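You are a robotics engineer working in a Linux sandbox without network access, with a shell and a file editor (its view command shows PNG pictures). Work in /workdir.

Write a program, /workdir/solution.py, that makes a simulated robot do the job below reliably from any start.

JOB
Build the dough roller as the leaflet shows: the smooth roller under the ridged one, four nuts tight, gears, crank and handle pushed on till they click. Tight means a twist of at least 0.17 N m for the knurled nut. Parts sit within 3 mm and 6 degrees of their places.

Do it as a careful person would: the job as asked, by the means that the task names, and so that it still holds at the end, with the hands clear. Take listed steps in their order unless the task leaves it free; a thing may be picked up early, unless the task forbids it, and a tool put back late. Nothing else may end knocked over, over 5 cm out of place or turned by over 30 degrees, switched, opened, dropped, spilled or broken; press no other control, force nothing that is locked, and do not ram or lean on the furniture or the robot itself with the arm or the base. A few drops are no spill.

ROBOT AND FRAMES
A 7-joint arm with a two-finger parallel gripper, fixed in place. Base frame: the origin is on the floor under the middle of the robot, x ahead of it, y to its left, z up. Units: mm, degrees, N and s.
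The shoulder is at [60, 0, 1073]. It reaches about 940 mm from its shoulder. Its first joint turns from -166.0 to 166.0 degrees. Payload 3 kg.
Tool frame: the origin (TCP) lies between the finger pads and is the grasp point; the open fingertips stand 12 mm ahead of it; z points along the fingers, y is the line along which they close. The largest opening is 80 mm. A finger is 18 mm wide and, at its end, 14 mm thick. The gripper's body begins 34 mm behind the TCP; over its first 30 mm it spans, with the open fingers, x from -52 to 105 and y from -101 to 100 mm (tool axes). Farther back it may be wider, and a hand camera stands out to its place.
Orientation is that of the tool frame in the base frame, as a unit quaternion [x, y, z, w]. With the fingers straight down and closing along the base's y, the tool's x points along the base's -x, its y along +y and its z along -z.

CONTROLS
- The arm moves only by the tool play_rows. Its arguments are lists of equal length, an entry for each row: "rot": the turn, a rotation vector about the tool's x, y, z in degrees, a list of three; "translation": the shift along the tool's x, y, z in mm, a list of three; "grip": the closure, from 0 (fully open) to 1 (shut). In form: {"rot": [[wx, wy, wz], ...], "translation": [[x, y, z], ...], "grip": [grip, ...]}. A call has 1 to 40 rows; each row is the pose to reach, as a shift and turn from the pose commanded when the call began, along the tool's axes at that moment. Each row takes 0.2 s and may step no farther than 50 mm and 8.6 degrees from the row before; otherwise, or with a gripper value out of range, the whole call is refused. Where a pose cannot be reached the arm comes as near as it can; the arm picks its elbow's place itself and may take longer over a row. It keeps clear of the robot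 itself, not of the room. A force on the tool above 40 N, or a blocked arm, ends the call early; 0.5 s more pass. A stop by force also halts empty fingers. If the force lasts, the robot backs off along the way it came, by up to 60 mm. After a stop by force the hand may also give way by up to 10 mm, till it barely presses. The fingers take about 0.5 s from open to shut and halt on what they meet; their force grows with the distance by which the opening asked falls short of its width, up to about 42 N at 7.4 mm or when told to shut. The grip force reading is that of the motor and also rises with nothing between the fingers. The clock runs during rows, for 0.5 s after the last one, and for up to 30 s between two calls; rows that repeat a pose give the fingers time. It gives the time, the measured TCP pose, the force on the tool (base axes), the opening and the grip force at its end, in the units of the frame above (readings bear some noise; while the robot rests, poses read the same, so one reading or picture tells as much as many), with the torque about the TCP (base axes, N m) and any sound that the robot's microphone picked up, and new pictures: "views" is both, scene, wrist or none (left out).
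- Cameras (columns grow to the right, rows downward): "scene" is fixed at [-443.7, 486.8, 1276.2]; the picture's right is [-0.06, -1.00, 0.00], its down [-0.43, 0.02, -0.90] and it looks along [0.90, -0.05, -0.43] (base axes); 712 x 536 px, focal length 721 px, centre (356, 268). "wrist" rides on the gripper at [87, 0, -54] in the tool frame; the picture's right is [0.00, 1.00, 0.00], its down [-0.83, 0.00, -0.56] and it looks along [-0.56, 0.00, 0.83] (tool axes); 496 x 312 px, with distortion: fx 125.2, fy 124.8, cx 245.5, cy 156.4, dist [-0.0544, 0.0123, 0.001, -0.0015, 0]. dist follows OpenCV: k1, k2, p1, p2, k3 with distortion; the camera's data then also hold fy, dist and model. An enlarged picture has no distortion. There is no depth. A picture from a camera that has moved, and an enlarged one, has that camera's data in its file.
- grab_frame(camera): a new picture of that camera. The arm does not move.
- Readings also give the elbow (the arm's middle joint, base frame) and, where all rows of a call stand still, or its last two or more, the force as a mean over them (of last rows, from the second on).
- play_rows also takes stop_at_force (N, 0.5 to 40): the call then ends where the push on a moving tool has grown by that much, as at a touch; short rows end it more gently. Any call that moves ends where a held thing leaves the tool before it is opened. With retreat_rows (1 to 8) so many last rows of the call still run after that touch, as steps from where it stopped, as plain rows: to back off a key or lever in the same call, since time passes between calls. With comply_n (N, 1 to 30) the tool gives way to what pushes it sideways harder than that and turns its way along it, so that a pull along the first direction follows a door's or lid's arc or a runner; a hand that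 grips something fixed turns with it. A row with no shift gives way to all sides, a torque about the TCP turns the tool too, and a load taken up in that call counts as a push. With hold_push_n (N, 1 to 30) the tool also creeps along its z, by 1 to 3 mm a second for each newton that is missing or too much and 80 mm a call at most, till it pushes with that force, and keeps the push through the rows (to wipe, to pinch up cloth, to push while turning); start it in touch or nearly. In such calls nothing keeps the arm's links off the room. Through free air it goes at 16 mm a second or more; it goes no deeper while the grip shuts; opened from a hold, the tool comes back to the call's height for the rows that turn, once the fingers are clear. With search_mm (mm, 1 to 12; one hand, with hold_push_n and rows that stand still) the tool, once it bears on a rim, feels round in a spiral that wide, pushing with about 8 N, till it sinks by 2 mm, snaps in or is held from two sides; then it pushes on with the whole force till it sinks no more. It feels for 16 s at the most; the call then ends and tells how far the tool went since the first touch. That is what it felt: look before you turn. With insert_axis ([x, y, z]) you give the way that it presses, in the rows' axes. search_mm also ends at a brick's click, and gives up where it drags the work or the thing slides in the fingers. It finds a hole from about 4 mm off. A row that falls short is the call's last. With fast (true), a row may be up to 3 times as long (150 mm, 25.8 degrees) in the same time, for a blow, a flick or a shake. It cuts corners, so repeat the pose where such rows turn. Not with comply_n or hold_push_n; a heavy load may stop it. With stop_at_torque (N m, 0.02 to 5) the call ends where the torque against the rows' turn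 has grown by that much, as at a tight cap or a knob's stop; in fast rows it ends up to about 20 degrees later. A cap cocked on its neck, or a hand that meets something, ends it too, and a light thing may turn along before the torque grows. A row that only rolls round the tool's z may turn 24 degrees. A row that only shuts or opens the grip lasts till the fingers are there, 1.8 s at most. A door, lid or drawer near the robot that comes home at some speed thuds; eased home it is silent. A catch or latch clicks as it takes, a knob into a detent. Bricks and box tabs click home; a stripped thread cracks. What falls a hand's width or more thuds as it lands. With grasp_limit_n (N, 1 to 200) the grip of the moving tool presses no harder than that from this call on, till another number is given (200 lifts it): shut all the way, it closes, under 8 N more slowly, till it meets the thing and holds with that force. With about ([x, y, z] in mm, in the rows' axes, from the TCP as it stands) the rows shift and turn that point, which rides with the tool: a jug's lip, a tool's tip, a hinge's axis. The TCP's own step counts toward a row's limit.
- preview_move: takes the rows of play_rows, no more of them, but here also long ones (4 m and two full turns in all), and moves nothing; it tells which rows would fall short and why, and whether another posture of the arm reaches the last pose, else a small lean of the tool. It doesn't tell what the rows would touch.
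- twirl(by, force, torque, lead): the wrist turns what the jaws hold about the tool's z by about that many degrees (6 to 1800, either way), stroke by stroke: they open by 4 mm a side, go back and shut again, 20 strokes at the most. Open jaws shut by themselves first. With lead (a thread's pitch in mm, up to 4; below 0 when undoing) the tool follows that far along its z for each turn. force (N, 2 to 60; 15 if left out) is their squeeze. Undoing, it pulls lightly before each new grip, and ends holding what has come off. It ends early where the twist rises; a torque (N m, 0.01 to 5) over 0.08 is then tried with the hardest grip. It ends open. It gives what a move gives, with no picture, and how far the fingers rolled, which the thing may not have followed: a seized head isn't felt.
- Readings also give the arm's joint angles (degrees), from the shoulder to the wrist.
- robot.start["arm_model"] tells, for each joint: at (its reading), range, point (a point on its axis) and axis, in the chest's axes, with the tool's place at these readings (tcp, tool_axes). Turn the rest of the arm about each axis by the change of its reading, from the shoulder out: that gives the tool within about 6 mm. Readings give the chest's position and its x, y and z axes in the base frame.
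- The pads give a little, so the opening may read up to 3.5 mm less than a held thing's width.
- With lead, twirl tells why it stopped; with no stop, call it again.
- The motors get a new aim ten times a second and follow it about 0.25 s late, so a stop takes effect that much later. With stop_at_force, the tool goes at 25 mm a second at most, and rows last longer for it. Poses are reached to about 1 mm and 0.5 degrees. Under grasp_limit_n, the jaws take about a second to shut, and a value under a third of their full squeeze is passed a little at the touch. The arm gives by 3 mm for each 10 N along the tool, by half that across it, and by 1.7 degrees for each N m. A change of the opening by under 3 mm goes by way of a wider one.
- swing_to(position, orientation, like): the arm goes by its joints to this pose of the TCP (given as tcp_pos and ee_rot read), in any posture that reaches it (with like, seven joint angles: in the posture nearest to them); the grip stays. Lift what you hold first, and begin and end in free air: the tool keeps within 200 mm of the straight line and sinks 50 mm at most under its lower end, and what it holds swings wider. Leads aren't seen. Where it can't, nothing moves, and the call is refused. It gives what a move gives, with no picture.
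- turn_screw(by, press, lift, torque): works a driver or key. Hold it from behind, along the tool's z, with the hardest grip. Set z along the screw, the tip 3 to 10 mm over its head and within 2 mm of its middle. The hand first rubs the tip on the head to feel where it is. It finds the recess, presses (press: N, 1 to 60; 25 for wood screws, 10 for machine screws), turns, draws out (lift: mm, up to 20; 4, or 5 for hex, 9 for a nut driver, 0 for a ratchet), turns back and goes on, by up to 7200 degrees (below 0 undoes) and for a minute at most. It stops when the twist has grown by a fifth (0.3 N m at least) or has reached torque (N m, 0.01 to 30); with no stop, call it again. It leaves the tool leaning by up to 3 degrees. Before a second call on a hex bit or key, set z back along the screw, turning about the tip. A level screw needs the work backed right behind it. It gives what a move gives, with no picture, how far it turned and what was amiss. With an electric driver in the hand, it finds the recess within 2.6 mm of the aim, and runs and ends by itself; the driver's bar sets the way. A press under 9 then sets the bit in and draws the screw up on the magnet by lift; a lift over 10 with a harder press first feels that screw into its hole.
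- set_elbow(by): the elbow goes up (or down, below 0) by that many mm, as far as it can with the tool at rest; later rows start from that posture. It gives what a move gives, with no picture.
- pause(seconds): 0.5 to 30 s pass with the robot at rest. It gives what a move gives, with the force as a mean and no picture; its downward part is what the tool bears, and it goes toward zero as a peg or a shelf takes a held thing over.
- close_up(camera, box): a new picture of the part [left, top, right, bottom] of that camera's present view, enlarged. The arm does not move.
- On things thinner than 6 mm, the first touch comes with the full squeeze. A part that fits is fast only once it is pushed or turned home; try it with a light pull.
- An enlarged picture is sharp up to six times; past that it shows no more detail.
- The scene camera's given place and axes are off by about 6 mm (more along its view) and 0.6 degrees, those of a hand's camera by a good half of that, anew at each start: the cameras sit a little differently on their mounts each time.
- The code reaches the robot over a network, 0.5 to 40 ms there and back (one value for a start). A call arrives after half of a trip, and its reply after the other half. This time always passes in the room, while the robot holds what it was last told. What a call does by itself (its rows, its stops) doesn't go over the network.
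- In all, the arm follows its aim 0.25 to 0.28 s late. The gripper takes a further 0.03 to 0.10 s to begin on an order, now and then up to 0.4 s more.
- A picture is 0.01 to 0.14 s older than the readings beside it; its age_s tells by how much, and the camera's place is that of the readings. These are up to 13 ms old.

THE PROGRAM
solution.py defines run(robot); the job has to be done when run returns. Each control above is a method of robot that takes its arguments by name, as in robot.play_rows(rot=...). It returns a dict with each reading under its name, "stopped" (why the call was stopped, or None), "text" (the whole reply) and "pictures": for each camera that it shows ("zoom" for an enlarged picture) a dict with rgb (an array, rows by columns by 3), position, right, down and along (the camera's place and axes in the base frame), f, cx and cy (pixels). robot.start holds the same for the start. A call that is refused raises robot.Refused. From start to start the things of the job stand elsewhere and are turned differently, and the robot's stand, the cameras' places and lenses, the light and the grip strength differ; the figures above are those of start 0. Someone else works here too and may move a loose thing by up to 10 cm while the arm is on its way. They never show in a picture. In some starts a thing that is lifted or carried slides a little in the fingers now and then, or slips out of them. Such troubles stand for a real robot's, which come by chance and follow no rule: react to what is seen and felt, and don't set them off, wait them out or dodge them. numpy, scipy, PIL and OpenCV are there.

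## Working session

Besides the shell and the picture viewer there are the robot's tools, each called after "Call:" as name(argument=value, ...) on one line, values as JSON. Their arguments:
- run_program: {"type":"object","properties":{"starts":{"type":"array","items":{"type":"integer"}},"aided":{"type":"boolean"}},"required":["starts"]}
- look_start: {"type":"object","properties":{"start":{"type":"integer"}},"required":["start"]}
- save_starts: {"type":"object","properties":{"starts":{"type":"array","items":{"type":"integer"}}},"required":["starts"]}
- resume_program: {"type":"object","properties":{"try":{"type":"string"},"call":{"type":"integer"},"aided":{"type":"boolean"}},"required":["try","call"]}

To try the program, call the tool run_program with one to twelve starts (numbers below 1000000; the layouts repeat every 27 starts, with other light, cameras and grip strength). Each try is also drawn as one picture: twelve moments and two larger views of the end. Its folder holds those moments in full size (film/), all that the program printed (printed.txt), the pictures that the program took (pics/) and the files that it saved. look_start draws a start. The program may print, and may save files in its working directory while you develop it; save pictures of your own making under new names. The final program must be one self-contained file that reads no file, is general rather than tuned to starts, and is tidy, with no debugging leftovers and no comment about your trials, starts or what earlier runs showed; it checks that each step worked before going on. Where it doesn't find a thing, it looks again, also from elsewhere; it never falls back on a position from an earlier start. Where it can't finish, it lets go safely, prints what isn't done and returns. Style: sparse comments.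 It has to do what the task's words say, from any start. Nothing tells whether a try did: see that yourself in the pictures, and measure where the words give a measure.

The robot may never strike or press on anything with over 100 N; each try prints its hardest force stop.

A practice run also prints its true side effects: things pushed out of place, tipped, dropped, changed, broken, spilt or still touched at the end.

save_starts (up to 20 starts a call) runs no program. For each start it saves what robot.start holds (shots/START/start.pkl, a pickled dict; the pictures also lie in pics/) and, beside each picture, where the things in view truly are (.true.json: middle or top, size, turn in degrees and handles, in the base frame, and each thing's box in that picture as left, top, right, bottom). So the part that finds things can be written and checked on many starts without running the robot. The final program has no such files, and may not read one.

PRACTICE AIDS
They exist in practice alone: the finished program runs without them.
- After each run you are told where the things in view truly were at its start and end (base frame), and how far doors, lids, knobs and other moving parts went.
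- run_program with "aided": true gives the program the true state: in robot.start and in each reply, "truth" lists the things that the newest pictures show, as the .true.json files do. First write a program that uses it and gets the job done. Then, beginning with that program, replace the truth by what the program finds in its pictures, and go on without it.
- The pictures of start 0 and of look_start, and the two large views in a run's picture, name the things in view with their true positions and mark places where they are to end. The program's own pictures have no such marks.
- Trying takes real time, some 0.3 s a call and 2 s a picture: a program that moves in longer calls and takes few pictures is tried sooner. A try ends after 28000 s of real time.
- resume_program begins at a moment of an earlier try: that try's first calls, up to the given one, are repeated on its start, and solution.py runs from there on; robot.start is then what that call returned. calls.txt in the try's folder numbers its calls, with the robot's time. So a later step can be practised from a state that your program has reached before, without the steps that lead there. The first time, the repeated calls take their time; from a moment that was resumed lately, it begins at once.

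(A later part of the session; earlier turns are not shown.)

```bash
cd /workdir/dev; cat src/k_build.py
```

```text
# ---------------------------------------------------------------- putting together

TIGHT, PITCH, THREAD, NUT_HOLD = 0.17, 1.0, 5.3, 8.5
AXLES = np.array([-ROD_X * X, ROD_X * X])


def roller_lies(T):
    """The smooth roller in its notches, with axles beside them, or with an end of the drum on a block."""
    beside = [(0, 0, 0), (0, -6.5, 5), (0, 6.5, 5)]
    ends = AXLES + [*itertools.product(beside, beside), ((3, 0, 0), (3, 0, 19)), ((-3, 0, 19), (-3, 0, 7))]
    return [T @ pose((a + b) / 2, align(X, b - a)) for a, b in ends]


class Builder(Handler):
    def measure_base(self, place):
        """The shift of the work near place, as seen from here; None if it is not where it was thought to be."""
        world = self.world
        view = self.photograph([place + [90 * a, 70 * b, -30] for a, b in SIGNS] + [place + 30 * Z], BASE, *world.fixed())
        fit = fit_pose([view], world.work(), world.base, (1, 1, 0.4, 0.02, 0.02, 0.4), pose(place), reaches=(2, 1.5, 1, 0.7))
        note('base now', fit.share, fit.count, fit.x[[0, 1, 2, 5]], fit.sigma[[0, 1, 2, 5]])  # dev
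        show(view, world.work(), fit.T)  # dev
        if fit.count < 50:
            return np.eye(4)
        if fit.share > 0.55 and norm(fit.x[:2]) < 2.2 and abs(fit.x[5]) < 1.0:
            return fit.T @ inv(world.base)

    def relocate_base(self):
        """Measures the base anew from two sides, looking past whatever is held."""
        world, work = self.world, self.world.work()

        def pictures(margin):
            T = look_pose(apply(world.base, (0, 0, 60)), tool_axes(90, 10 * X), 300)
            for side in sorted((-240, 240), key=lambda x: abs(T[0, 3] + x - self.arm.T[0, 3])):
                self.go(self.arm.within_reach(shifted(T, side * X)))
                yield self.photograph(around(work, world.base, margin), BASE, *world.fixed())

        def best(views, starts, tries):
            return max((fit_pose(views, work, T, (6, 6, 0.2, 0.02, 0.02, 3), reaches=(6, 4, 3, 2, 1.5, 1, 0.7), tries=tries, good=0.7)
                        for T in starts), key=lambda f: f.share * min(f.count, 300))

        views = list(pictures(20))
        fit = best(views, [world.base], 12)
        if fit.share < 0.6:
            views = list(pictures(120))
            kind = Kind('base', 1, work, 'green', ((-95, -70, PLATE), (-62, -45, PLATE)), [(Z, PLATE, 360)], [])
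            x, y = apply(world.base, kind.paint.mean(0))[:2]
            found = search(views, kind, grid((x - 160, x + 160), (y - 160, y + 160)), kind.rests, [0])
            fit = best(views, [world.base] + [pose((*T[:2, 3], 0), turn(Z, heading(T[:3, 0]))) for T in found], 0)
        note('relocate', fit.share, fit.count, fit.T[:3, 3], heading(fit.T[:3, 0]))  # dev
        show(views[-1], work, fit.T)  # dev
        if fit.share < 0.5:
            raise Trouble('the base is not where it was')
        world.move_base(pose((*fit.T[:2, 3], 0), turn(Z, heading(fit.T[:3, 0]))))

    def look_from_side(self):
        self.go(self.arm.within_reach(look_pose(apply(self.world.base, (115, 0, LOWER)), tool_axes(180), 190)))

    def measure_crank(self, anywhere):
        """Follows the crank, which turns freely on its axle, and tells how it has moved."""
        crank, handles = self.world.built(CRANK)[0], self.world.built(HANDLE)
        view = self.photograph(around(crank.shape, crank.T, 55 if anywhere else 12), crank, *handles)
        work = joined([(t.shape, inv(crank.T) @ t.T) for t in [crank] + handles])
        starts = [crank.T @ S for S in (spins(X, 6) if anywhere else [np.eye(4)])]
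        fits = [fit_pose([view], work, T, (1.5, 0.6, 0.6, 3, 0.3, 0.3), T, reaches=(3, 2, 1.5, 1, 0.7)) for T in starts]
        fit = max(fits, key=lambda f: f.share * f.count ** 0.5)
        note('crank now', fit.share, fit.count, fit.x, fit.T[:3, 3], np.degrees(np.arctan2(fit.T[2, 1], fit.T[1, 1])))  # dev
        show(view, work, fit.T)  # dev
        D = fit.T @ inv(crank.T) if fit.share > 0.55 and fit.count > 25 else np.eye(4)
        for thing in [crank] + handles:
            thing.put(D @ thing.T)
        return D

    def seat_of(self, kind, seat):
        return seat.on(self.world.built(CRANK)[0].T if kind is HANDLE else self.world.base)

    def left(self, goal, way):
        return (self.arm.T[:3, 3] - goal[:3, 3]) @ way

    def astray(self, goal, way):
        return norm(np.cross(self.arm.T[:3, 3] - goal[:3, 3], way))

    def wiggle(self, way, degrees):
        """Rocks the held part about its way while it bears on what stops it."""
        arm = self.arm
        centre = (arm.T @ inv(self.G))[:3, 3]
        rows = [pose(centre - 2 * way, turn(way, degrees * k)) @ pose(-centre) @ arm.T for k in np.sin(np.arange(17) * np.pi / 8)]
        arm.play(rows)

    def line_up(self, seat, goal):
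        for d in (seat.mouth + 10, seat.mouth + 3):
            self.arm.move(shifted(goal, d * seat.way), 4, stop_at_force=6)
        note('  before', self.arm.T[:3, 3] - goal[:3, 3], self.arm.off(goal)[1], self.arm.stopped)  # dev
        self.check_hold()

    def advance(self, seat, goal, short, near):
        """Brings the held part along the seat's way till it is within near of its stop; false if it will not go."""
        arm, way, kind = self.arm, seat.way, self.held.kind
        end, remedies = short or -3, 0
        arm.move(shifted(goal, max(end, seat.mouth - 20) * way), 4, stop_at_force=6)
        for _ in range(10):
            note('  at', arm.T[:3, 3] - goal[:3, 3], arm.off(goal)[1], arm.force, tail(arm))  # dev
            before = self.left(goal, way)
            if arm.clicked() or self.slipped() and before < seat.mouth - 4 and way[2] > 0.5:
                return True
            self.check_hold()
            if self.astray(goal, way) > 4 or before < short - 7:
                return False
            if before < short + near:
                return True
            arm.shift((end - before) * way, 5, stop_at_force=12, comply_n=2)
            if before - self.left(goal, way) < 1.5 and self.left(goal, way) > short + near and not arm.clicked():
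                remedies += 1
                note('  remedy', remedies, arm.T[:3, 3] - goal[:3, 3], arm.force)  # dev
                if remedies > 3:
                    break
                if remedies == 2:
                    self.wiggle(way, 9 if kind is GEAR else 0.8)
                else:
                    arm.push(-way, 8, search_mm=2.5)
        return self.left(goal, way) < short + 2.5

    def lower(self, seat, goal, short):
        """Lowers the held part; one that has to fall the last bit is first aimed well."""
        if not self.advance(seat, goal, short, 1.3 if self.held.kind is GUARD else 2.5):
            return False
        for _ in range(6 if self.held.kind is SMOOTH else 0):
            if self.astray(goal, Z) > 0.7:
                self.arm.move(shifted(goal, (short - 2) * Z), stop_at_force=6)
                note('  aim', self.arm.T[:3, 3] - goal[:3, 3], self.arm.force)  # dev
        self.check_hold()
        return True

    def start_nut(self, goal):
        """Sets the held nut on its thread; false if it stays on the rod's end or slides past."""
        arm = self.arm
        arm.move(shifted(goal, 1.5 * Z), 1.3, stop_at_force=4)
        note('  nut at', arm.T[:3, 3] - goal[:3, 3], arm.force, self.G[:3, 3], tail(arm))  # dev
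        for _ in range(2):
            self.check_hold()
            if self.left(goal, Z) > THREAD + 2:
                arm.push(-Z, 5, search_mm=2.5)
                note('  nut searched', arm.T[:3, 3] - goal[:3, 3], arm.force, tail(arm))  # dev
        self.check_hold()
        return abs(self.left(goal, Z) - THREAD) < 2 and self.astray(goal, Z) < 4

    def nut_rise(self, nut):
        """How far the nut stands above its place."""
        view = self.photograph(around(nut.shape, shifted(nut.T, 4 * Z), 18), nut)
        fit = max((fit_pose([view], nut.shape, shifted(nut.T, rise * Z), (1, 1, 2, 1, 1, 1), reaches=(3, 2, 1.5, 1, 0.7))
                   for rise in range(0, 14, 3)), key=lambda f: f.share)
        note('  nut seen', fit.share, fit.T[:3, 3], fit.T[:3, 3] - self.arm.T[:3, 3])  # dev
        show(view, nut.shape, fit.T)  # dev
        if fit.share < 0.45:
            self.arm.grip(34)
            self.arm.shift(50 * Z, 15)
            self.lose(nut, nut.middle, 'did not stay on its rod')
        return max(fit.T[2, 3] - nut.T[2, 3] + 0.7, 0.0)

    def cinch(self):
        """Turns the nut with the hardest grip till the pads ride up its ribs; false if it does not bear the twist."""
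        arm, twists, widths, tight = self.arm, [], [], False
        arm.roll(min(-60 - arm.q[6], 0))
        arm.grip(0)
        arm.roll(48, 3)
        while not tight and len(widths) < 36:
            arm.roll(3)
            twists.append(arm.twist(4))
            widths.append(arm.width)
            tight = arm.width > min(widths) + 0.6 and np.convolve(twists[-5:], (0.5, 0.5)).max() > TIGHT + 0.02
        note('  cinch', tight, arm.q[6], np.array(twists), np.array(widths))  # dev
        arm.grip(34)
        return tight

    def tighten(self, nut):
        """Turns the nut down its thread till it bears on the guard; one that only spins is lifted off again."""
        arm = self.arm
        if norm(arm.T[:3, 3] - nut.middle) > 25:
            arm.aim_opening(34)
            self.go(pose(nut.middle + 45 * Z, tool_axes(heading(nut.middle - arm.kinematics.shoulder))))
            arm.move(pose(nut.middle + (self.nut_rise(nut) + NUT_HOLD) * Z, arm.T[:3, :3]), 4, stop_at_force=6)
        for calls in range(5):
            arm.take(arm.robot.twirl(by=1800, lead=PITCH, torque=TIGHT))
            note('  twirl', arm.T[:3, 3] - nut.middle, arm.force, arm.width, arm.q[6], tail(arm))  # dev
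            arm.aim_opening(34)
            twisted, rise = 'torque asked' in arm.text, self.nut_rise(nut)
            arm.shift((nut.middle[2] + rise + NUT_HOLD - arm.T[2, 3]) * Z, stop_at_force=6)
            nut.tight = rise < 2.5 and (twisted or calls > 2) and self.cinch()
            if nut.tight:
                probe(self, nut)  # dev
                return arm.shift(50 * Z, 15)
        arm.grip(0)
        G, span = centred(inv(shifted(nut.T, rise * Z)) @ arm.T), arm.width
        if arm.shift(25 * Z, 2, stop_at_force=8):
            nut.built, self.held, self.G, self.span = False, nut, G, span
        else:
            arm.grip(34)
        arm.shift(40 * Z, 15)
        raise Trouble('a nut did not get tight')

    def click_on(self, seat, goal):
        arm, way = self.arm, seat.way
        entered = self.advance(seat, goal, 0, 4)
        for force in (8, 12, 16):
            if entered and not arm.clicked():
                arm.shift(-(self.left(goal, way) + 8) * way, 1.5, stop_at_force=max(force - arm.force @ way, 3))
                note('  push', force, arm.T[:3, 3] - goal[:3, 3], arm.force, arm.width, tail(arm))  # dev
        return arm.clicked()

    def install(self, kind, step):
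        """Takes the held part to its seat and puts it in."""
        arm, thing, failures, relocated = self.arm, self.held, 0, False
        for _ in range(7):
            if kind is HANDLE:
                self.look_from_side()
                self.measure_crank(True)
            seat = self.seat_of(kind, step)
            choice = self.planner.as_held(thing, seat, self.G, self.span)
            if not choice or failures == 3:
                break
            note('fit', desc(choice))  # dev
            self.go(shifted(choice.tool, seat.run * seat.way))
            self.measure_hold()
            D = self.measure_crank(False) if kind is HANDLE else self.measure_base(choice.T[:3, 3])
            if D is None and not relocated:
                self.relocate_base()
                relocated = True
                continue
            T = choice.T if D is None else D @ choice.T
            goal = T @ self.G
            if not alike(goal, choice.tool):
                continue
            self.line_up(seat, goal)
            arm.heard = ''
            if kind is NUT:
                done = self.start_nut(goal)
            elif seat.way[2] < 0.5:
                done = self.click_on(seat, goal)
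            else:
                goal = spoil(kind, goal)  # dev
                done = self.lower(seat, goal, choice.short)
            if done:
                thing.put(min(self.seat_of(kind, step).poses, key=lambda P: norm(P - T)))
                thing.built, self.held = True, None
                if kind is not NUT:
                    arm.grip(choice.opening)
                    note('released', arm.width, arm.force, tail(arm))  # dev
                    arm.shift(max(50, seat.run - self.left(goal, seat.way)) * seat.way, 15)
                return
            arm.shift((seat.run - self.left(goal, seat.way)) * seat.way, 5, comply_n=2)
            self.check_hold()
            failures += 1
            if failures == 2:
                self.relocate_base()
                relocated = True
        self.set_down()
        raise Trouble('the %s did not go into its place' % kind.name)

    def roll_home(self, roller, T, home):
        """Rolls the smooth roller from T toward its notches; false if it lies in them."""
        offsets = apply(inv(home) @ T, AXLES) - AXLES
        end = np.argmax(np.abs(offsets[:, 1]) + offsets[:, 2])
        _, y, z = offsets[end]
        if abs(y) < 3.5 and z < 9:
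            return False
        outward = np.sign(y) * Y if abs(y) > 3.5 else unit(AXLES[end])
        way = -18 * home[:3, :3] @ outward
        self.stroke(roller, apply(T, 0.55 * AXLES[end]) + 20 * Z - way / 2, way)
        return True

    def look_onto(self, thing, seat):
        if seat.way[2] < 0.5:
            self.look_from_side()
        else:
            self.go(self.arm.within_reach(look_pose(thing.middle, tool_axes(180 if thing.kind is SMOOTH else 90), 200)))

    def inspect(self, thing, step):
        """Checks in a picture that the part stayed in its place."""
        kind = thing.kind
        seat = self.seat_of(kind, step)
        if seat.way[2] < 0.5 or norm(self.arm.T[:3, 3] - thing.middle) > 170:
            self.look_onto(thing, seat)
        if self.measure_base(thing.middle) is None:
            self.relocate_base()
            self.look_onto(thing, seat)
        if kind in (CRANK, HANDLE):
            self.measure_crank(True)
        view = self.photograph(around(thing.shape, thing.T, 20), thing)
        fit = fit_pose([view], thing.shape, thing.T, (2, 2, 2, 2, 2, 2), tries=20, good=0.75)
        if kind is SMOOTH:
            lies = [fit_pose([view], thing.shape, T, (2, 1, 1, 1, 0.5, 0.5), reaches=(3, 2, 1.5, 1, 0.7)) for T in roller_lies(thing.T)]
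            fit = max([fit] + lies, key=lambda f: f.share)
        if fit.share < 0.6:
            others = [fit_pose([view], thing.shape, shifted(thing.T, d * seat.way), (2, 2, 2, 2, 2, 2)) for d in np.arange(4, seat.run, 4)]
            fit = max([fit] + [f for f in others if f.share > 0.75 and f.count > 40], key=lambda f: f.share)
        paint = colour_score([view], kind.colour, apply(fit.T, kind.paint)[None])[0]
        note('placed', kind.name, fit.share, fit.count, paint, fit.T[:3, 3] - thing.T[:3, 3], fit.x[3:], fit.T[:3, 3])  # dev
        show(view, thing.shape, fit.T)  # dev
        if fit.share < 0.35 and paint < 0.4 and fit.count > 25:
            self.lose(thing, thing.middle, 'did not stay in its place')
        if kind is SMOOTH and fit.share > 0.6 and self.roll_home(thing, fit.T, self.seat_of(kind, step).poses[0]):
            raise Trouble('the smooth roller does not lie in its notches')
        if fit.share > 0.75 and (norm(fit.T[:3, 3] - thing.T[:3, 3]) > 5 or norm(fit.x[3:]) > 6):
            thing.built = False
            thing.put(fit.T)
            raise Trouble('the %s does not sit in its place' % kind.name)
        if fit.share > 0.55 and kind in (SMOOTH, RIDGED, GEAR):
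            thing.put(shifted(thing.T, np.clip((fit.T[:3, 3] - thing.T[:3, 3]) @ thing.T[:3, 0], -2, 2) * thing.T[:3, 0]))

    def occupant(self, kind, step):
        place = self.seat_of(kind, step).poses[0][:3, 3]
        return next((t for t in self.world.built(kind) if norm(t.T[:3, 3] - place) < 15), None)

    def complete(self, steps):
        """Does what is left of the first of these steps."""
        kind, step = steps[0]
        if self.held and self.held.kind is not kind:
            self.set_down()
        if not self.occupant(kind, step):
            if not self.held:
                self.clear_site(steps)
                self.fetch(kind, self.seat_of(kind, step))
            self.install(kind, step)
        thing = self.occupant(kind, step)
        if kind is NUT and not thing.tight:
            self.tighten(thing)
        self.inspect(thing, step)

    def persist(self, action, *arguments, attempts=8):
        for left in reversed(range(attempts)):
            try:
                return action(*arguments)
            except (Trouble, self.arm.robot.Refused) as trouble:
                note('TROUBLE', trouble)  # dev
                if not left:
                    raise

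    def withdraw(self):
        if self.held:
            self.set_down()
        self.go(self.arm.over(self.arm.T, 320))


def run(robot):
    builder, steps = Builder(robot), leaflet()
    steps = dev_steps(steps)  # dev
    try:
        builder.persist(calibrate, builder.arm, attempts=3)
        builder.persist(builder.take_stock, attempts=2)
        while steps:
            note('STEP', steps[0][0].name)  # dev
            builder.persist(builder.complete, steps)
            steps.pop(0)
    except (Trouble, robot.Refused) as trouble:
        print('Stopped: %s. Not done: %s.' % (trouble, ', '.join(kind.name for kind, _ in steps)))
    try:
        builder.persist(builder.withdraw, attempts=3)
    except (Trouble, robot.Refused) as trouble:
        print('The hand could not be withdrawn: %s.' % trouble)
```

```bash
cd /workdir/dev; cat src/i_plan.py; cat mock.py x_run.py
```

```text
# ---------------------------------------------------------------- planning grasps

STEEPEST = 62.0
LEAST_ROOM = 2.5


class Grasps:
    """Tool poses in a part's frame, with the width between the pads, the pinch's axis and a cost."""

    def __init__(self, poses, widths, costs):
        self.poses, self.widths, self.costs = np.array(poses), np.array(widths, float), np.array(costs, float)


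def grasps_of(kind):
    if not hasattr(kind, 'grasps'):
        pad = np.array(list(itertools.product(np.linspace(-8, 8, 7), [0], np.linspace(-7, 11, 7))))
        rows, known = [], set()
        for closing, width, *grid in kind.pinches:
            poses = []
            for degrees, sign, p in itertools.product(np.arange(0, 360, kind.step), (1, -1), itertools.product(*grid)):
                ahead = turn(closing, degrees) @ across(closing)[0]
                G = pose(p, np.column_stack([np.cross(sign * closing, ahead), sign * closing, ahead]))
                keys = [row.tobytes() for row in np.round(kind.symmetry @ G, 2) + 0.0]
                if keys[0] not in known:
                    known.update(keys)
                    poses.append(G)
            poses = np.array(poses)
            pads = [(pad + side * (width / 2 - 2.2) * Y) @ poses[:, :3, :3].transpose(0, 2, 1) + poses[:, None, :3, 3] for side in (-1, 1)]
            touch = np.minimum(*(kind.shape.holds(points).mean(1) for points in pads))
            touch /= touch.max()
            lo, hi = jaw_boxes(width, width)
            room = gaps(kind.shape.skin, poses, lo[:, 4:], hi[:, 4:])
            rows += [(G, width, 1.5 * (1 - t) ** 2 + 0.3 * (width > 70)) for G, t, r in zip(poses, touch, room) if t > 0.25 and r > 4]
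        kind.grasps = Grasps(*zip(*rows))
    return kind.grasps


class Seat:
    """Where a part is to go: its poses, the way it comes from, and the distance at which it begins to enter.

    short: the distances before its place at which it may be let go. suits picks out the grasps that can do it.
    """

    def __init__(self, poses, way, mouth, short=(0,), suits=lambda G: True):
        self.poses, self.way, self.mouth, self.short, self.suits = poses, way, mouth, short, suits
        self.run = mouth + 18

    def on(self, T):
        return Seat([T @ P for P in self.poses], T[:3, :3] @ self.way, self.mouth, self.short, self.suits)


class Choice:
    """A grasp G at the part's pose T, with the jaws' opening and the distance short of the place."""

    def __init__(self, cost, G, width, T, opening, short):
        self.cost, self.G, self.width, self.T, self.opening, self.short = cost, G, width, T, opening, short
        self.tool = T @ G

    def above(self, distance):
        return shifted(self.tool, distance * between_fingers(Z, self.tool))


class Plan:
    """A pick, and where the part then goes: to its seat, or down for a new grasp."""

    def __init__(self, cost, thing, pick, place, final):
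        self.cost, self.thing, self.pick, self.place, self.final = cost, thing, pick, place, final


def between_fingers(way, tools):
    """The direction nearest to this way that runs along the pads."""
    closing = tools[..., :3, 1]
    return unit(way - (closing @ way)[..., None] * closing)


def cheapest(options):
    return min((o for o in options if o), key=lambda o: o.cost, default=None)


class Planner:
    def __init__(self, arm, world):
        self.arm, self.world = arm, world

    def choices(self, thing, seat, grasps, wanted, plays, leeway=0.0):
        """For each wanted grasp, its cheapest clear and reachable use at the seat."""
        places = np.array([T @ S for T in seat.poses for S in thing.kind.symmetry])
        g, s = (a.ravel() for a in np.meshgrid(np.flatnonzero(wanted), np.arange(len(places))))
        tilt = np.degrees(np.arccos(np.clip(-(places[s, 2, :3] * grasps.poses[g, :3, 2]).sum(1), -1, 1)))
        g, s, tilt = (a[tilt < STEEPEST + 3 * leeway] for a in (g, s, tilt))
        if not len(g):
            return {}
        tools, widths, least = places[s] @ grasps.poses[g], grasps.widths[g], LEAST_ROOM - leeway
        lever = np.linalg.norm((places[s, :3, 3] - tools[:, :3, 3])[:, :2], axis=1)
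        base = (tilt / 45) ** 2 + thing.kind.heavy * (lever / 30) ** 2
        base += 0.1 * (3 - (tools[:, :3, :3] * self.arm.T[:3, :3]).sum((1, 2)))
        for T in thing.failed:
            base += 3 * (np.linalg.norm(tools[:, :3, 3] - T[:3, 3], axis=1) < 20) * ((tools[:, :3, :3] * T[:3, :3]).sum((1, 2)) > 2.8)
        points, ways = self.world.points(thing), between_fingers(seat.way, tools)

        def room_along(i, wide, distances, rises=(0,)):
            room = np.full(len(i), 99.0)
            for distance, rise in itertools.product(distances, rises):
                j = np.flatnonzero(room > least)
                if len(j):
                    poses = shifted(tools[i[j]], distance * ways[i[j]] + rise * Z)
                    room[j] = np.minimum(room[j], hand_room(points, poses, widths[i[j]], wide[j]))
            return room

        cost, opening, short = np.full(len(g), np.inf), np.zeros(len(g)), np.zeros(len(g))
        for gap, play in itertools.product(seat.short, plays):
            extra = gap / 6 + (plays[0] - play) / 12
            i = np.flatnonzero(base + extra < cost)
            wide = np.minimum(widths[i] + play, 80)
            room = room_along(i, wide, np.linspace(gap, max(gap, seat.run), int(max(0, seat.run - gap) / 25) + 2))
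            trial = np.where(room > least, base[i] + extra + (np.maximum(8 - room, 0) / 4) ** 2, np.inf)
            better = trial < cost[i]
            cost[i[better]], opening[i[better]], short[i[better]] = trial[better], wide[better], gap
        i = np.flatnonzero(np.isfinite(cost))
        rises = np.arange(30, ROD_TOP + 30 - places[0, 2, 3] - seat.run * seat.way[2], 30)
        cost[i[room_along(i, opening[i], [seat.run], rises) <= least]] = np.inf
        for d in (0, 1):
            i = np.flatnonzero(np.isfinite(cost))
            if len(i):
                _, slack, joints = self.arm.kinematics.solve(shifted(tools[i], np.outer(np.maximum(short[i], d * seat.run), seat.way)))
                fine = (slack > 2 - leeway) & (arm_room(points, joints) > -5 * leeway)
                cost[i] += np.where(fine, (np.maximum(16 - slack, 0) / 14) ** 2, np.inf)
        best = {}
        for i in np.argsort(cost):
            if np.isfinite(cost[i]) and g[i] not in best:
                best[g[i]] = Choice(cost[i], grasps.poses[g[i]], widths[i], places[s[i]], opening[i], short[i])
        return best

    def picks(self, thing, T, indices, skew=0):
        """With a skew, the hand comes turned by so many degrees, and the closing fingers turn the part."""
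        grasps = grasps_of(thing.kind)
        wanted = np.isin(np.arange(len(grasps.poses)), list(indices))
        if not skew:
            return self.choices(thing, Seat([T], Z, 27), grasps, wanted, (15, 7))
        skin, turned = apply(T, thing.shape.skin), pose(T[:3, 3], turn(Z, skew) @ T[:3, :3])
        return {g: c for g, c in self.choices(thing, Seat([turned], Z, 27), grasps, wanted, (36, 24)).items()
                if hand_room(skin, np.array([c.tool, c.above(20)]), c.opening, c.opening).min() > 2}

    def fits(self, thing, seat):
        grasps = grasps_of(thing.kind)
        return self.choices(thing, seat, grasps, [seat.suits(G) for G in grasps.poses], (6,))

    def as_held(self, thing, seat, G, width):
        return self.choices(thing, seat, Grasps([G], [width], [0]), [seat.suits(G)], (6,), 2.0).get(0)

    def direct(self, thing, fits):
        """The cheapest pick from which the part can go straight to its seat."""
        costs = grasps_of(thing.kind).costs
        return cheapest(Plan(pick.cost + fits[g].cost + costs[g], thing, pick, fits[g], True)
                        for g, pick in self.picks(thing, thing.T, fits).items())

    def free_spots(self, thing, away, count=3):
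        spots = np.array([(x, y, 0.0) for x in range(-390, 400, 20) for y in range(-160, 200, 20)])
        points = self.world.points(None if away else thing)
        room = cKDTree(points[points[:, 2] > 2, :2]).query(spots[:, :2])[0] - thing.shape.radius
        room = np.minimum(room, 30 + np.minimum(spots[:, :2] - BOARD[0], BOARD[1] - spots[:, :2]).min(1) - thing.shape.radius)
        distance = np.linalg.norm((spots - self.arm.kinematics.shoulder)[:, :2], axis=1)
        merit = np.minimum(room, 70) - np.maximum(np.abs(distance - 560) - 80, 0) / 2 - np.linalg.norm(spots - thing.T[:3, 3], axis=1) / 30
        chosen = []
        for i in np.argsort(-merit):
            if len(chosen) < count and room[i] > 4 and all(norm(spots[i] - p) > 70 for p in chosen):
                chosen.append(spots[i])
        return chosen

    def resting_places(self, thing, away=False, held=False):
        """Poses in which the part can be set down, grouped by the way up: in an empty cradle, and on each firm face."""
        kind = thing.kind
        cradles = [T for k, T in self.world.cradles if k is kind and
                   all(norm(t.T[:3, 3] - T[:3, 3]) > (30 if away or t is not thing else -1 if held else 5) for t in self.world.loose())]
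        ups = kind.lies or [up for up, _, _ in kind.rests if steady(kind, align(up, Z)) or kind.cradle and not cradles]
        groups, spots = [cradles] if cradles else [], self.free_spots(thing, away)
        for R in (align(up, Z) for up in ups if spots):
            F = pose((0, 0, -(kind.shape.corners @ R[2]).min()), R)
            groups.append([pose(spot, turn(Z, yaw)) @ F for spot in spots for yaw in range(0, 360, 45)])
        return groups

    def staged(self, thing, fits=None, away=False, skew=0):
        """A pick and a place to set the part down, from which it is fewer regrasps from its seat."""
        kind, grasps = thing.kind, grasps_of(thing.kind)
        groups, usable = self.resting_places(thing, away), []
        for group in groups:
            tools = (group[0] @ kind.symmetry)[:, None] @ grasps.poses
            fine = -tools[..., 2, 2] > np.cos(np.radians(STEEPEST))
            widths = np.broadcast_to(grasps.widths, fine.shape)[fine]
            fine[fine] = hand_room(np.zeros((0, 3)), tools[fine], widths, widths + 7) > LEAST_ROOM
            usable.append(fine.any(0))
        picks = self.picks(thing, thing.T, np.flatnonzero(np.any(usable, axis=0)), skew) if groups else {}
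        onward = grasps.costs + [0 if fits is None else fits[g].cost if g in fits else np.inf for g in range(len(grasps.costs))]
        best = None
        for regrasps in range(1, 4):
            fresh = [i for i, u in enumerate(usable) if np.isfinite(onward[u]).any()]
            for i in fresh:
                first = sorted((g for g in picks if usable[i][g]), key=lambda g: picks[g].cost + grasps.costs[g])[:40]
                then = [g for g in np.argsort(onward) if usable[i][g] and np.isfinite(onward[g])][:30]
                for T in groups[i] if first else ():
                    plan = cheapest(Plan(picks[g].cost + down.cost + grasps.costs[g] + 2 * regrasps, thing, picks[g], down, False)
                                    for g, down in self.picks(thing, T, first).items())
                    if plan and (not best or plan.cost < best.cost):
                        plan.cost += min((up.cost + onward[g] for g, up in self.picks(thing, T, then).items()), default=np.inf)
                        best = cheapest([best, plan]) if np.isfinite(plan.cost) else best
            if best or not fresh:
                break
            onward = np.where(np.any([usable[i] for i in fresh], axis=0), np.minimum(onward, grasps.costs + 2), onward)
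        return best

    def making_room(self, thing, fits):
        """Sets aside a neighbour that keeps the fingers from this part."""
        near = [t for t in self.world.loose() if t is not thing and norm(t.middle - thing.middle) < 230]
        for other in sorted(near, key=lambda t: cKDTree(t.corners).query(apply(thing.T, thing.shape.skin))[0].min()):
            self.world.things.remove(other)
            helps = self.direct(thing, fits) or self.staged(thing, fits)
            self.world.things.append(other)
            plan = helps and self.staged(other, away=True)
            if plan:
                return plan

    def plan(self, things, fits):
        return (cheapest(self.direct(t, fits) for t in things) or cheapest(self.staged(t, fits) for t in things)
                or cheapest(self.making_room(t, fits) for t in things)
                or cheapest(self.staged(t, fits, skew=skew) for t in things if t.kind.axis is None for skew in either(10, 18)))

    def renewed(self, plan):
        """The same plan for the part's newly measured pose, if it still holds."""
        thing, old = plan.thing, plan.pick
        pick = self.choices(thing, Seat([thing.T], Z, 27), Grasps([old.G], [old.width], [0]), [True], (15, 7)).get(0)
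        if pick and pick.cost < old.cost + 1 and norm(rotvec(inv(pick.tool) @ old.tool)) < 20:
            return Plan(plan.cost, thing, pick, plan.place, plan.final)

    def hemmed_in(self, steps):
        """The loose parts that the growing roller would put out of the fingers' reach."""
        world, later = self.world, World()
        later.base, later.things, later.cradles = world.base, world.built(), world.cradles
        planner = Planner(self.arm, later)
        for i, (kind, step) in enumerate(steps):
            seat = step.on(later.built(CRANK)[0].T if kind is HANDLE else world.base)
            for thing in world.loose(kind) if i and all(k is not kind for k, _ in steps[i + 1:]) else ():
                if not thing.free and norm((thing.middle - world.base[:3, 3])[:2]) < 260:
                    fits = planner.fits(thing, seat)
                    plan = planner.direct(thing, fits)
                    thing.free = bool(plan) and plan.pick.cost < 4
                    if not thing.free:
                        yield thing, fits
            later.things.append(Thing(kind, seat.poses[0], True))

    def down_as_held(self, thing, G, width):
        return cheapest(self.as_held(thing, Seat(group, Z, 27), G, width) for group in self.resting_places(thing, held=True))

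    def down_anyhow(self, thing, G, width):
        """A free spot where the part is let go as it hangs under an upright hand."""
        for spot in self.free_spots(thing, False):
            T = pose(spot, tool_axes(heading(spot - self.arm.kinematics.shoulder))) @ inv(G)
            lowest = min(apply(T, thing.shape.corners)[:, 2].min(), -14.0)
            return Choice(0.0, G, width, shifted(T, -lowest * Z), min(width + 15, 80), 0)
        raise Trouble('there is no place to set the %s down' % thing.kind.name)


def steady(kind, R):
    """Whether the part stands firm when turned so."""
    corners = kind.shape.corners @ R.T
    foot = corners[corners[:, 2] < corners[:, 2].min() + 0.5, :2].astype(np.float32)
    return len(foot) > 2 and cv2.pointPolygonTest(cv2.convexHull(foot), tuple((R @ kind.shape.middle)[:2]), True) > 7


def leaflet():
    """The steps in order, with their seats on the base; the handle's seat is on the crank."""
    def on_rods(x, height, top):
        mouth = ROD_TOP - top + height
        return Seat([pose((x, 0, top - height / 2))], Z, mouth, sorted({0, *range(10, int(mouth - height - 15), 10)}))

    def axial(G):
        return abs(G[2, 2]) > 0.997 and norm(G[:2, 3]) < 1.6 and -10.5 < G[2, 3] * G[2, 2] < -5.5

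    steps = [(RAMP, Seat([pose((0, RAMP_Y, PLATE + 25))], Z, PEG_TOP - PLATE)), (FEED, Seat([pose((0, FEED_Y, PLATE + 38))], Z, PEG_TOP - PLATE))]
    steps += [(TALL, on_rods(x, 55, LOWER)) for x in (-ROD_X, ROD_X)]
    steps += [(SMOOTH, Seat([pose((0, 0, LOWER))], Z, 40, range(24, 40, 2)))]
    steps += [(MIDDLE, on_rods(x, 42, UPPER)) for x in (-ROD_X, ROD_X)]
    steps += [(RIDGED, Seat([pose((0, 0, UPPER))], Z, 10))]
    steps += [(CAP, on_rods(x, 24, CAP_TOP)) for x in (-ROD_X, ROD_X)]
    steps += [(GUARD, Seat([pose((0, 0, CAP_TOP))], Z, ROD_TOP - CAP_TOP))]
    steps += [(NUT, Seat([pose((a * ROD_X, b * ROD_Y, GUARD_TOP + 7))], Z, ROD_TOP - GUARD_TOP, suits=axial)) for a, b in SIGNS]
    steps += [(GEAR, Seat([pose((COLLAR + 6, 0, z))], X, mouth)) for z, mouth in ((LOWER, 31.5), (UPPER, 13.5))]
    steps += [(CRANK, Seat([pose((COLLAR + 12, 0, LOWER)) @ S for S in spins(X, 15)], X, 19.5, suits=lambda G: abs(G[1, 1]) > 0.9))]
    return steps + [(HANDLE, Seat([pose((17 + 22.5, -THROW, 0))], X, 28))]
import sys,pickle,time,glob,traceback
from lib import *
import lib
G_=vars(lib)
run_name=sys.argv[1]; verbose=len(sys.argv)>2
s=int(run_name.split('start')[-1])
start=pickle.load(open(f'/workdir/shots/{s}/start.pkl','rb'))
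things=pickle.load(open(f'/tmp/things_{run_name}.pkl','rb'))
d=pickle.load(open(f'/workdir/runs/{run_name}/survey.pkl','rb')); frame=d.get('kit',d.get('frame'))
_state={'calls':0,'time':0.0}
def _fmt(a):
    if isinstance(a,(float,np.floating)): return '%.2f'%a
    if isinstance(a,(tuple,list)): return '('+' '.join(map(_fmt,a))+')'
    return str(a)
def note(*a):
    if verbose or a[0] in('hemmed','TROUBLE','swing','elbow','COLLIDE','SLOW') or (a[0]=='plan' and not a[2]): print('[%d %.0f]'%(_state['calls'],_state['time']),*map(_fmt,a))
def desc(c):
    t=c.tool
    return 'c%.1f tilt%.0f lean(%+.1f %+.1f) spin%.0f z%.0f op%.0f sh%.0f |'%(c.cost,angle(t[:3,2],-Z),t[0,2],t[1,2],spin_of(t),t[2,3],c.opening,c.short)
G_.update(_state=_state,note=note,desc=desc,show=lambda *a:None,tail=lambda a:'',DEV={'variant':0,'skip':()},dev_steps=lambda s:s,spoil=lambda k,g:g,probe=lambda *a:False)
class Refused(Exception): pass
class Robot:
    Refused=Refused
    def __init__(s):
        s.start=start; s.T=pose(start['tcp_pos'],Rotation.from_quat(start['ee_rot']).as_matrix()); s.w=80; s.next=0; s.b=None; s.cpu=time.process_time(); s.target=None; s.q=np.array(start['joint angles'])
    def reply(s,stopped=None,text=''):
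        _state['calls']+=1
        dt=time.process_time()-s.cpu
        if dt>8: note('SLOW',dt)
        _state['time']+=min(dt,30)
        a=s.b.arm; q,room,_=a.kinematics.solve(a.to_frame@s.T); s.q=q[0]
        if room[0]<0: note('COLLIDE','out of reach',room[0],(a.to_frame@s.T)[:3,3])
        s.cpu=time.process_time()
        return {'tcp_pos':s.T[:3,3].tolist(),'ee_rot':Rotation.from_matrix(s.T[:3,:3]).as_quat().tolist(),'grip_width':s.w,'wrist_force':[0,0,0],'moment':[0,0,0],'joint angles':s.q.tolist(),'stopped':stopped,'text':text,"joints allow a turn about the tool's z of":[121-s.q[6],-100]}
    def play_rows(s,rot,translation,grip,**o):
        t0=time.process_time()
        assert 1<=len(rot)<=40
        P=[s.T@pose(t,turn(r)) for r,t in zip(rot,translation)]
        for A,B in zip([s.T]+P,P):
            D=inv(A)@B; rv=rotvec(D)
            if norm(D[:3,3])>50 or (norm(rv)>8.6 and not(norm(rv[:2])<1e-3 and norm(rv)<24)): raise Refused('row %s %s'%(D[:3,3],rv))
        b=s.b; a=b.arm
        w=max(80*(1-grip[-1]),s.next if grip[-1]==1 else 0)
        if b.world.things:
            K=np.array([a.to_frame@T for T in P]); pts=b.world.points(b.held,s.target)
            r=hand_room(pts,K,w,w).min()
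            if r<0.3 and 'stop_at_force' not in o and s.stop is None and traceback.extract_stack()[-4].name!='set_down': note('COLLIDE','hand',r,K[-1][:3,3],[f.name for f in traceback.extract_stack()[-7:-1]])
            if b.held and not any(f.name in('advance','start_nut','click_on','pick','set_down') for f in traceback.extract_stack()):
                r=load_room(pts,K@inv(b.G),b.held.shape).min()
                if r<2: note('COLLIDE','load',b.held.kind.name,r,K[-1][:3,3],[f.name for f in traceback.extract_stack()[-7:-1]])
        s.w=w; _state['time']+=0.5+0.2*len(P)
        s.T=P[-1]; stopped=None; text=''
        if b.held and 'stop_at_force' in o and s.stop is not None:
            goal,way=s.stop; left=((a.to_frame@s.T)[:3,3]-goal[:3,3])@way
            if left<0: s.T=inv(a.to_frame)@shifted(a.to_frame@s.T,-left*way); stopped='force'; text='heard: snap' if o['stop_at_force']>7 else ''
        s.cpu+=time.process_time()-t0
        return s.reply(stopped,text)
    stop=None
    def twirl(s,**k):
        a=s.b.arm; T=a.to_frame@s.T; T[2,3]=max(T[2,3]-5,156); s.T=inv(a.to_frame)@T; _state['time']+=40
        return s.reply(text='stopped: the twist at the wrist rose to the torque asked for')
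    def pause(s,**k): return s.reply()
    def close_up(s,**k):
        _state['calls']+=1; return {'pictures':{'zoom':start['pictures']['wrist']}}
    def grab_frame(s,**k): return {'pictures':{'wrist':start['pictures']['wrist']}}
R=Robot()
def calibrate(arm): arm.rebase(frame)
def update(world,views,spots,heights=(0,-10),thorough=False):
    if not world.things:
        for n,T in things:
            k=[k for k in KINDS if k.name==n][0]
            world.things.append(Thing(k,T)); world.note_cradle(world.things[-1])
def best_fit(terms,loose,*a,**k):
    for v,sh,f in terms: f(np.zeros(len(loose)))
    return Fit(np.zeros(len(loose)),0.9,0.3,100,np.zeros(len(loose)))
G_.update(calibrate=calibrate,update=update,best_fit=best_fit,colour_score=lambda *a:[1.0],right_way_round=lambda v,k,T,t=0:T)
def wrap_method(cls,name,before,after=None):
    f=getattr(cls,name)
    def g(self,*a,**k):
        before(self,*a)
        try: return f(self,*a,**k)
        finally:
            if after: after()
    setattr(cls,name,g)
def b1(self,thing,choice): R.next=choice.width-0.7; R.target=thing
wrap_method(Handler,'pick',b1)
def b2(self,seat,goal,*a): R.stop=(goal,seat.way)
def a2(): R.stop=None
wrap_method(Builder,'start_nut',lambda self,goal:setattr(R,'stop',(goal,Z)),a2); wrap_method(Builder,'click_on',b2,a2)
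wrap_method(Builder,'__init__',lambda self,r:setattr(R,'b',self))
t=time.time(); lib.run(R); print(run_name,'calls',_state['calls'],'time %.0f'%_state['time'],'real %.0f'%(time.time()-t),'built',len(R.b.world.built()))
CONFIG = {4: dict(spoil=(0, 6, 0, 0), probe=[-1, 1]), 10: dict(spoil=(0, -6, 0, 0), probe=[-1], lay={'gear': X}),
          11: dict(spoil=(4, 0, 0, 0), lay={'cap block': None}), 12: dict(spoil=(-4, 0, 0, 0), lay={'gear': X, 'knurled nut': None}),
          13: dict(spoil=(0, -3, 0, -2.5), lay={'roller crank': CRANK.lies[1]}), 15: dict(lay={'gear': X, 'crank handle': -X})}


def configure(start):
    DEV.update(CONFIG.get(start, {}))
    fetch = Handler.fetch

    def laid(self, kind, seat):
        todo, planner = DEV.get('lay', {}), self.planner
        if kind.name in todo and len(self.world.loose(kind)) == 1:
            up, thing = todo.pop(kind.name), self.world.loose(kind)[0]
            if up is None:
                self.pull_clear(thing)
                self.lose(thing, thing.middle, 'was PULLED')
            places = planner.resting_places
            planner.resting_places = lambda *a, **k: [g for g in places(*a, **k) if g[0][2, :3] @ up > 0.99]
            plan = planner.staged(thing, None, away=True)
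            del planner.resting_places
            note('LAY', kind.name, bool(plan))
            if plan:
                self.approach(plan)
                self.carry_out(planner.renewed(plan) or plan)
        return fetch(self, kind, seat)
    Handler.fetch = laid
```

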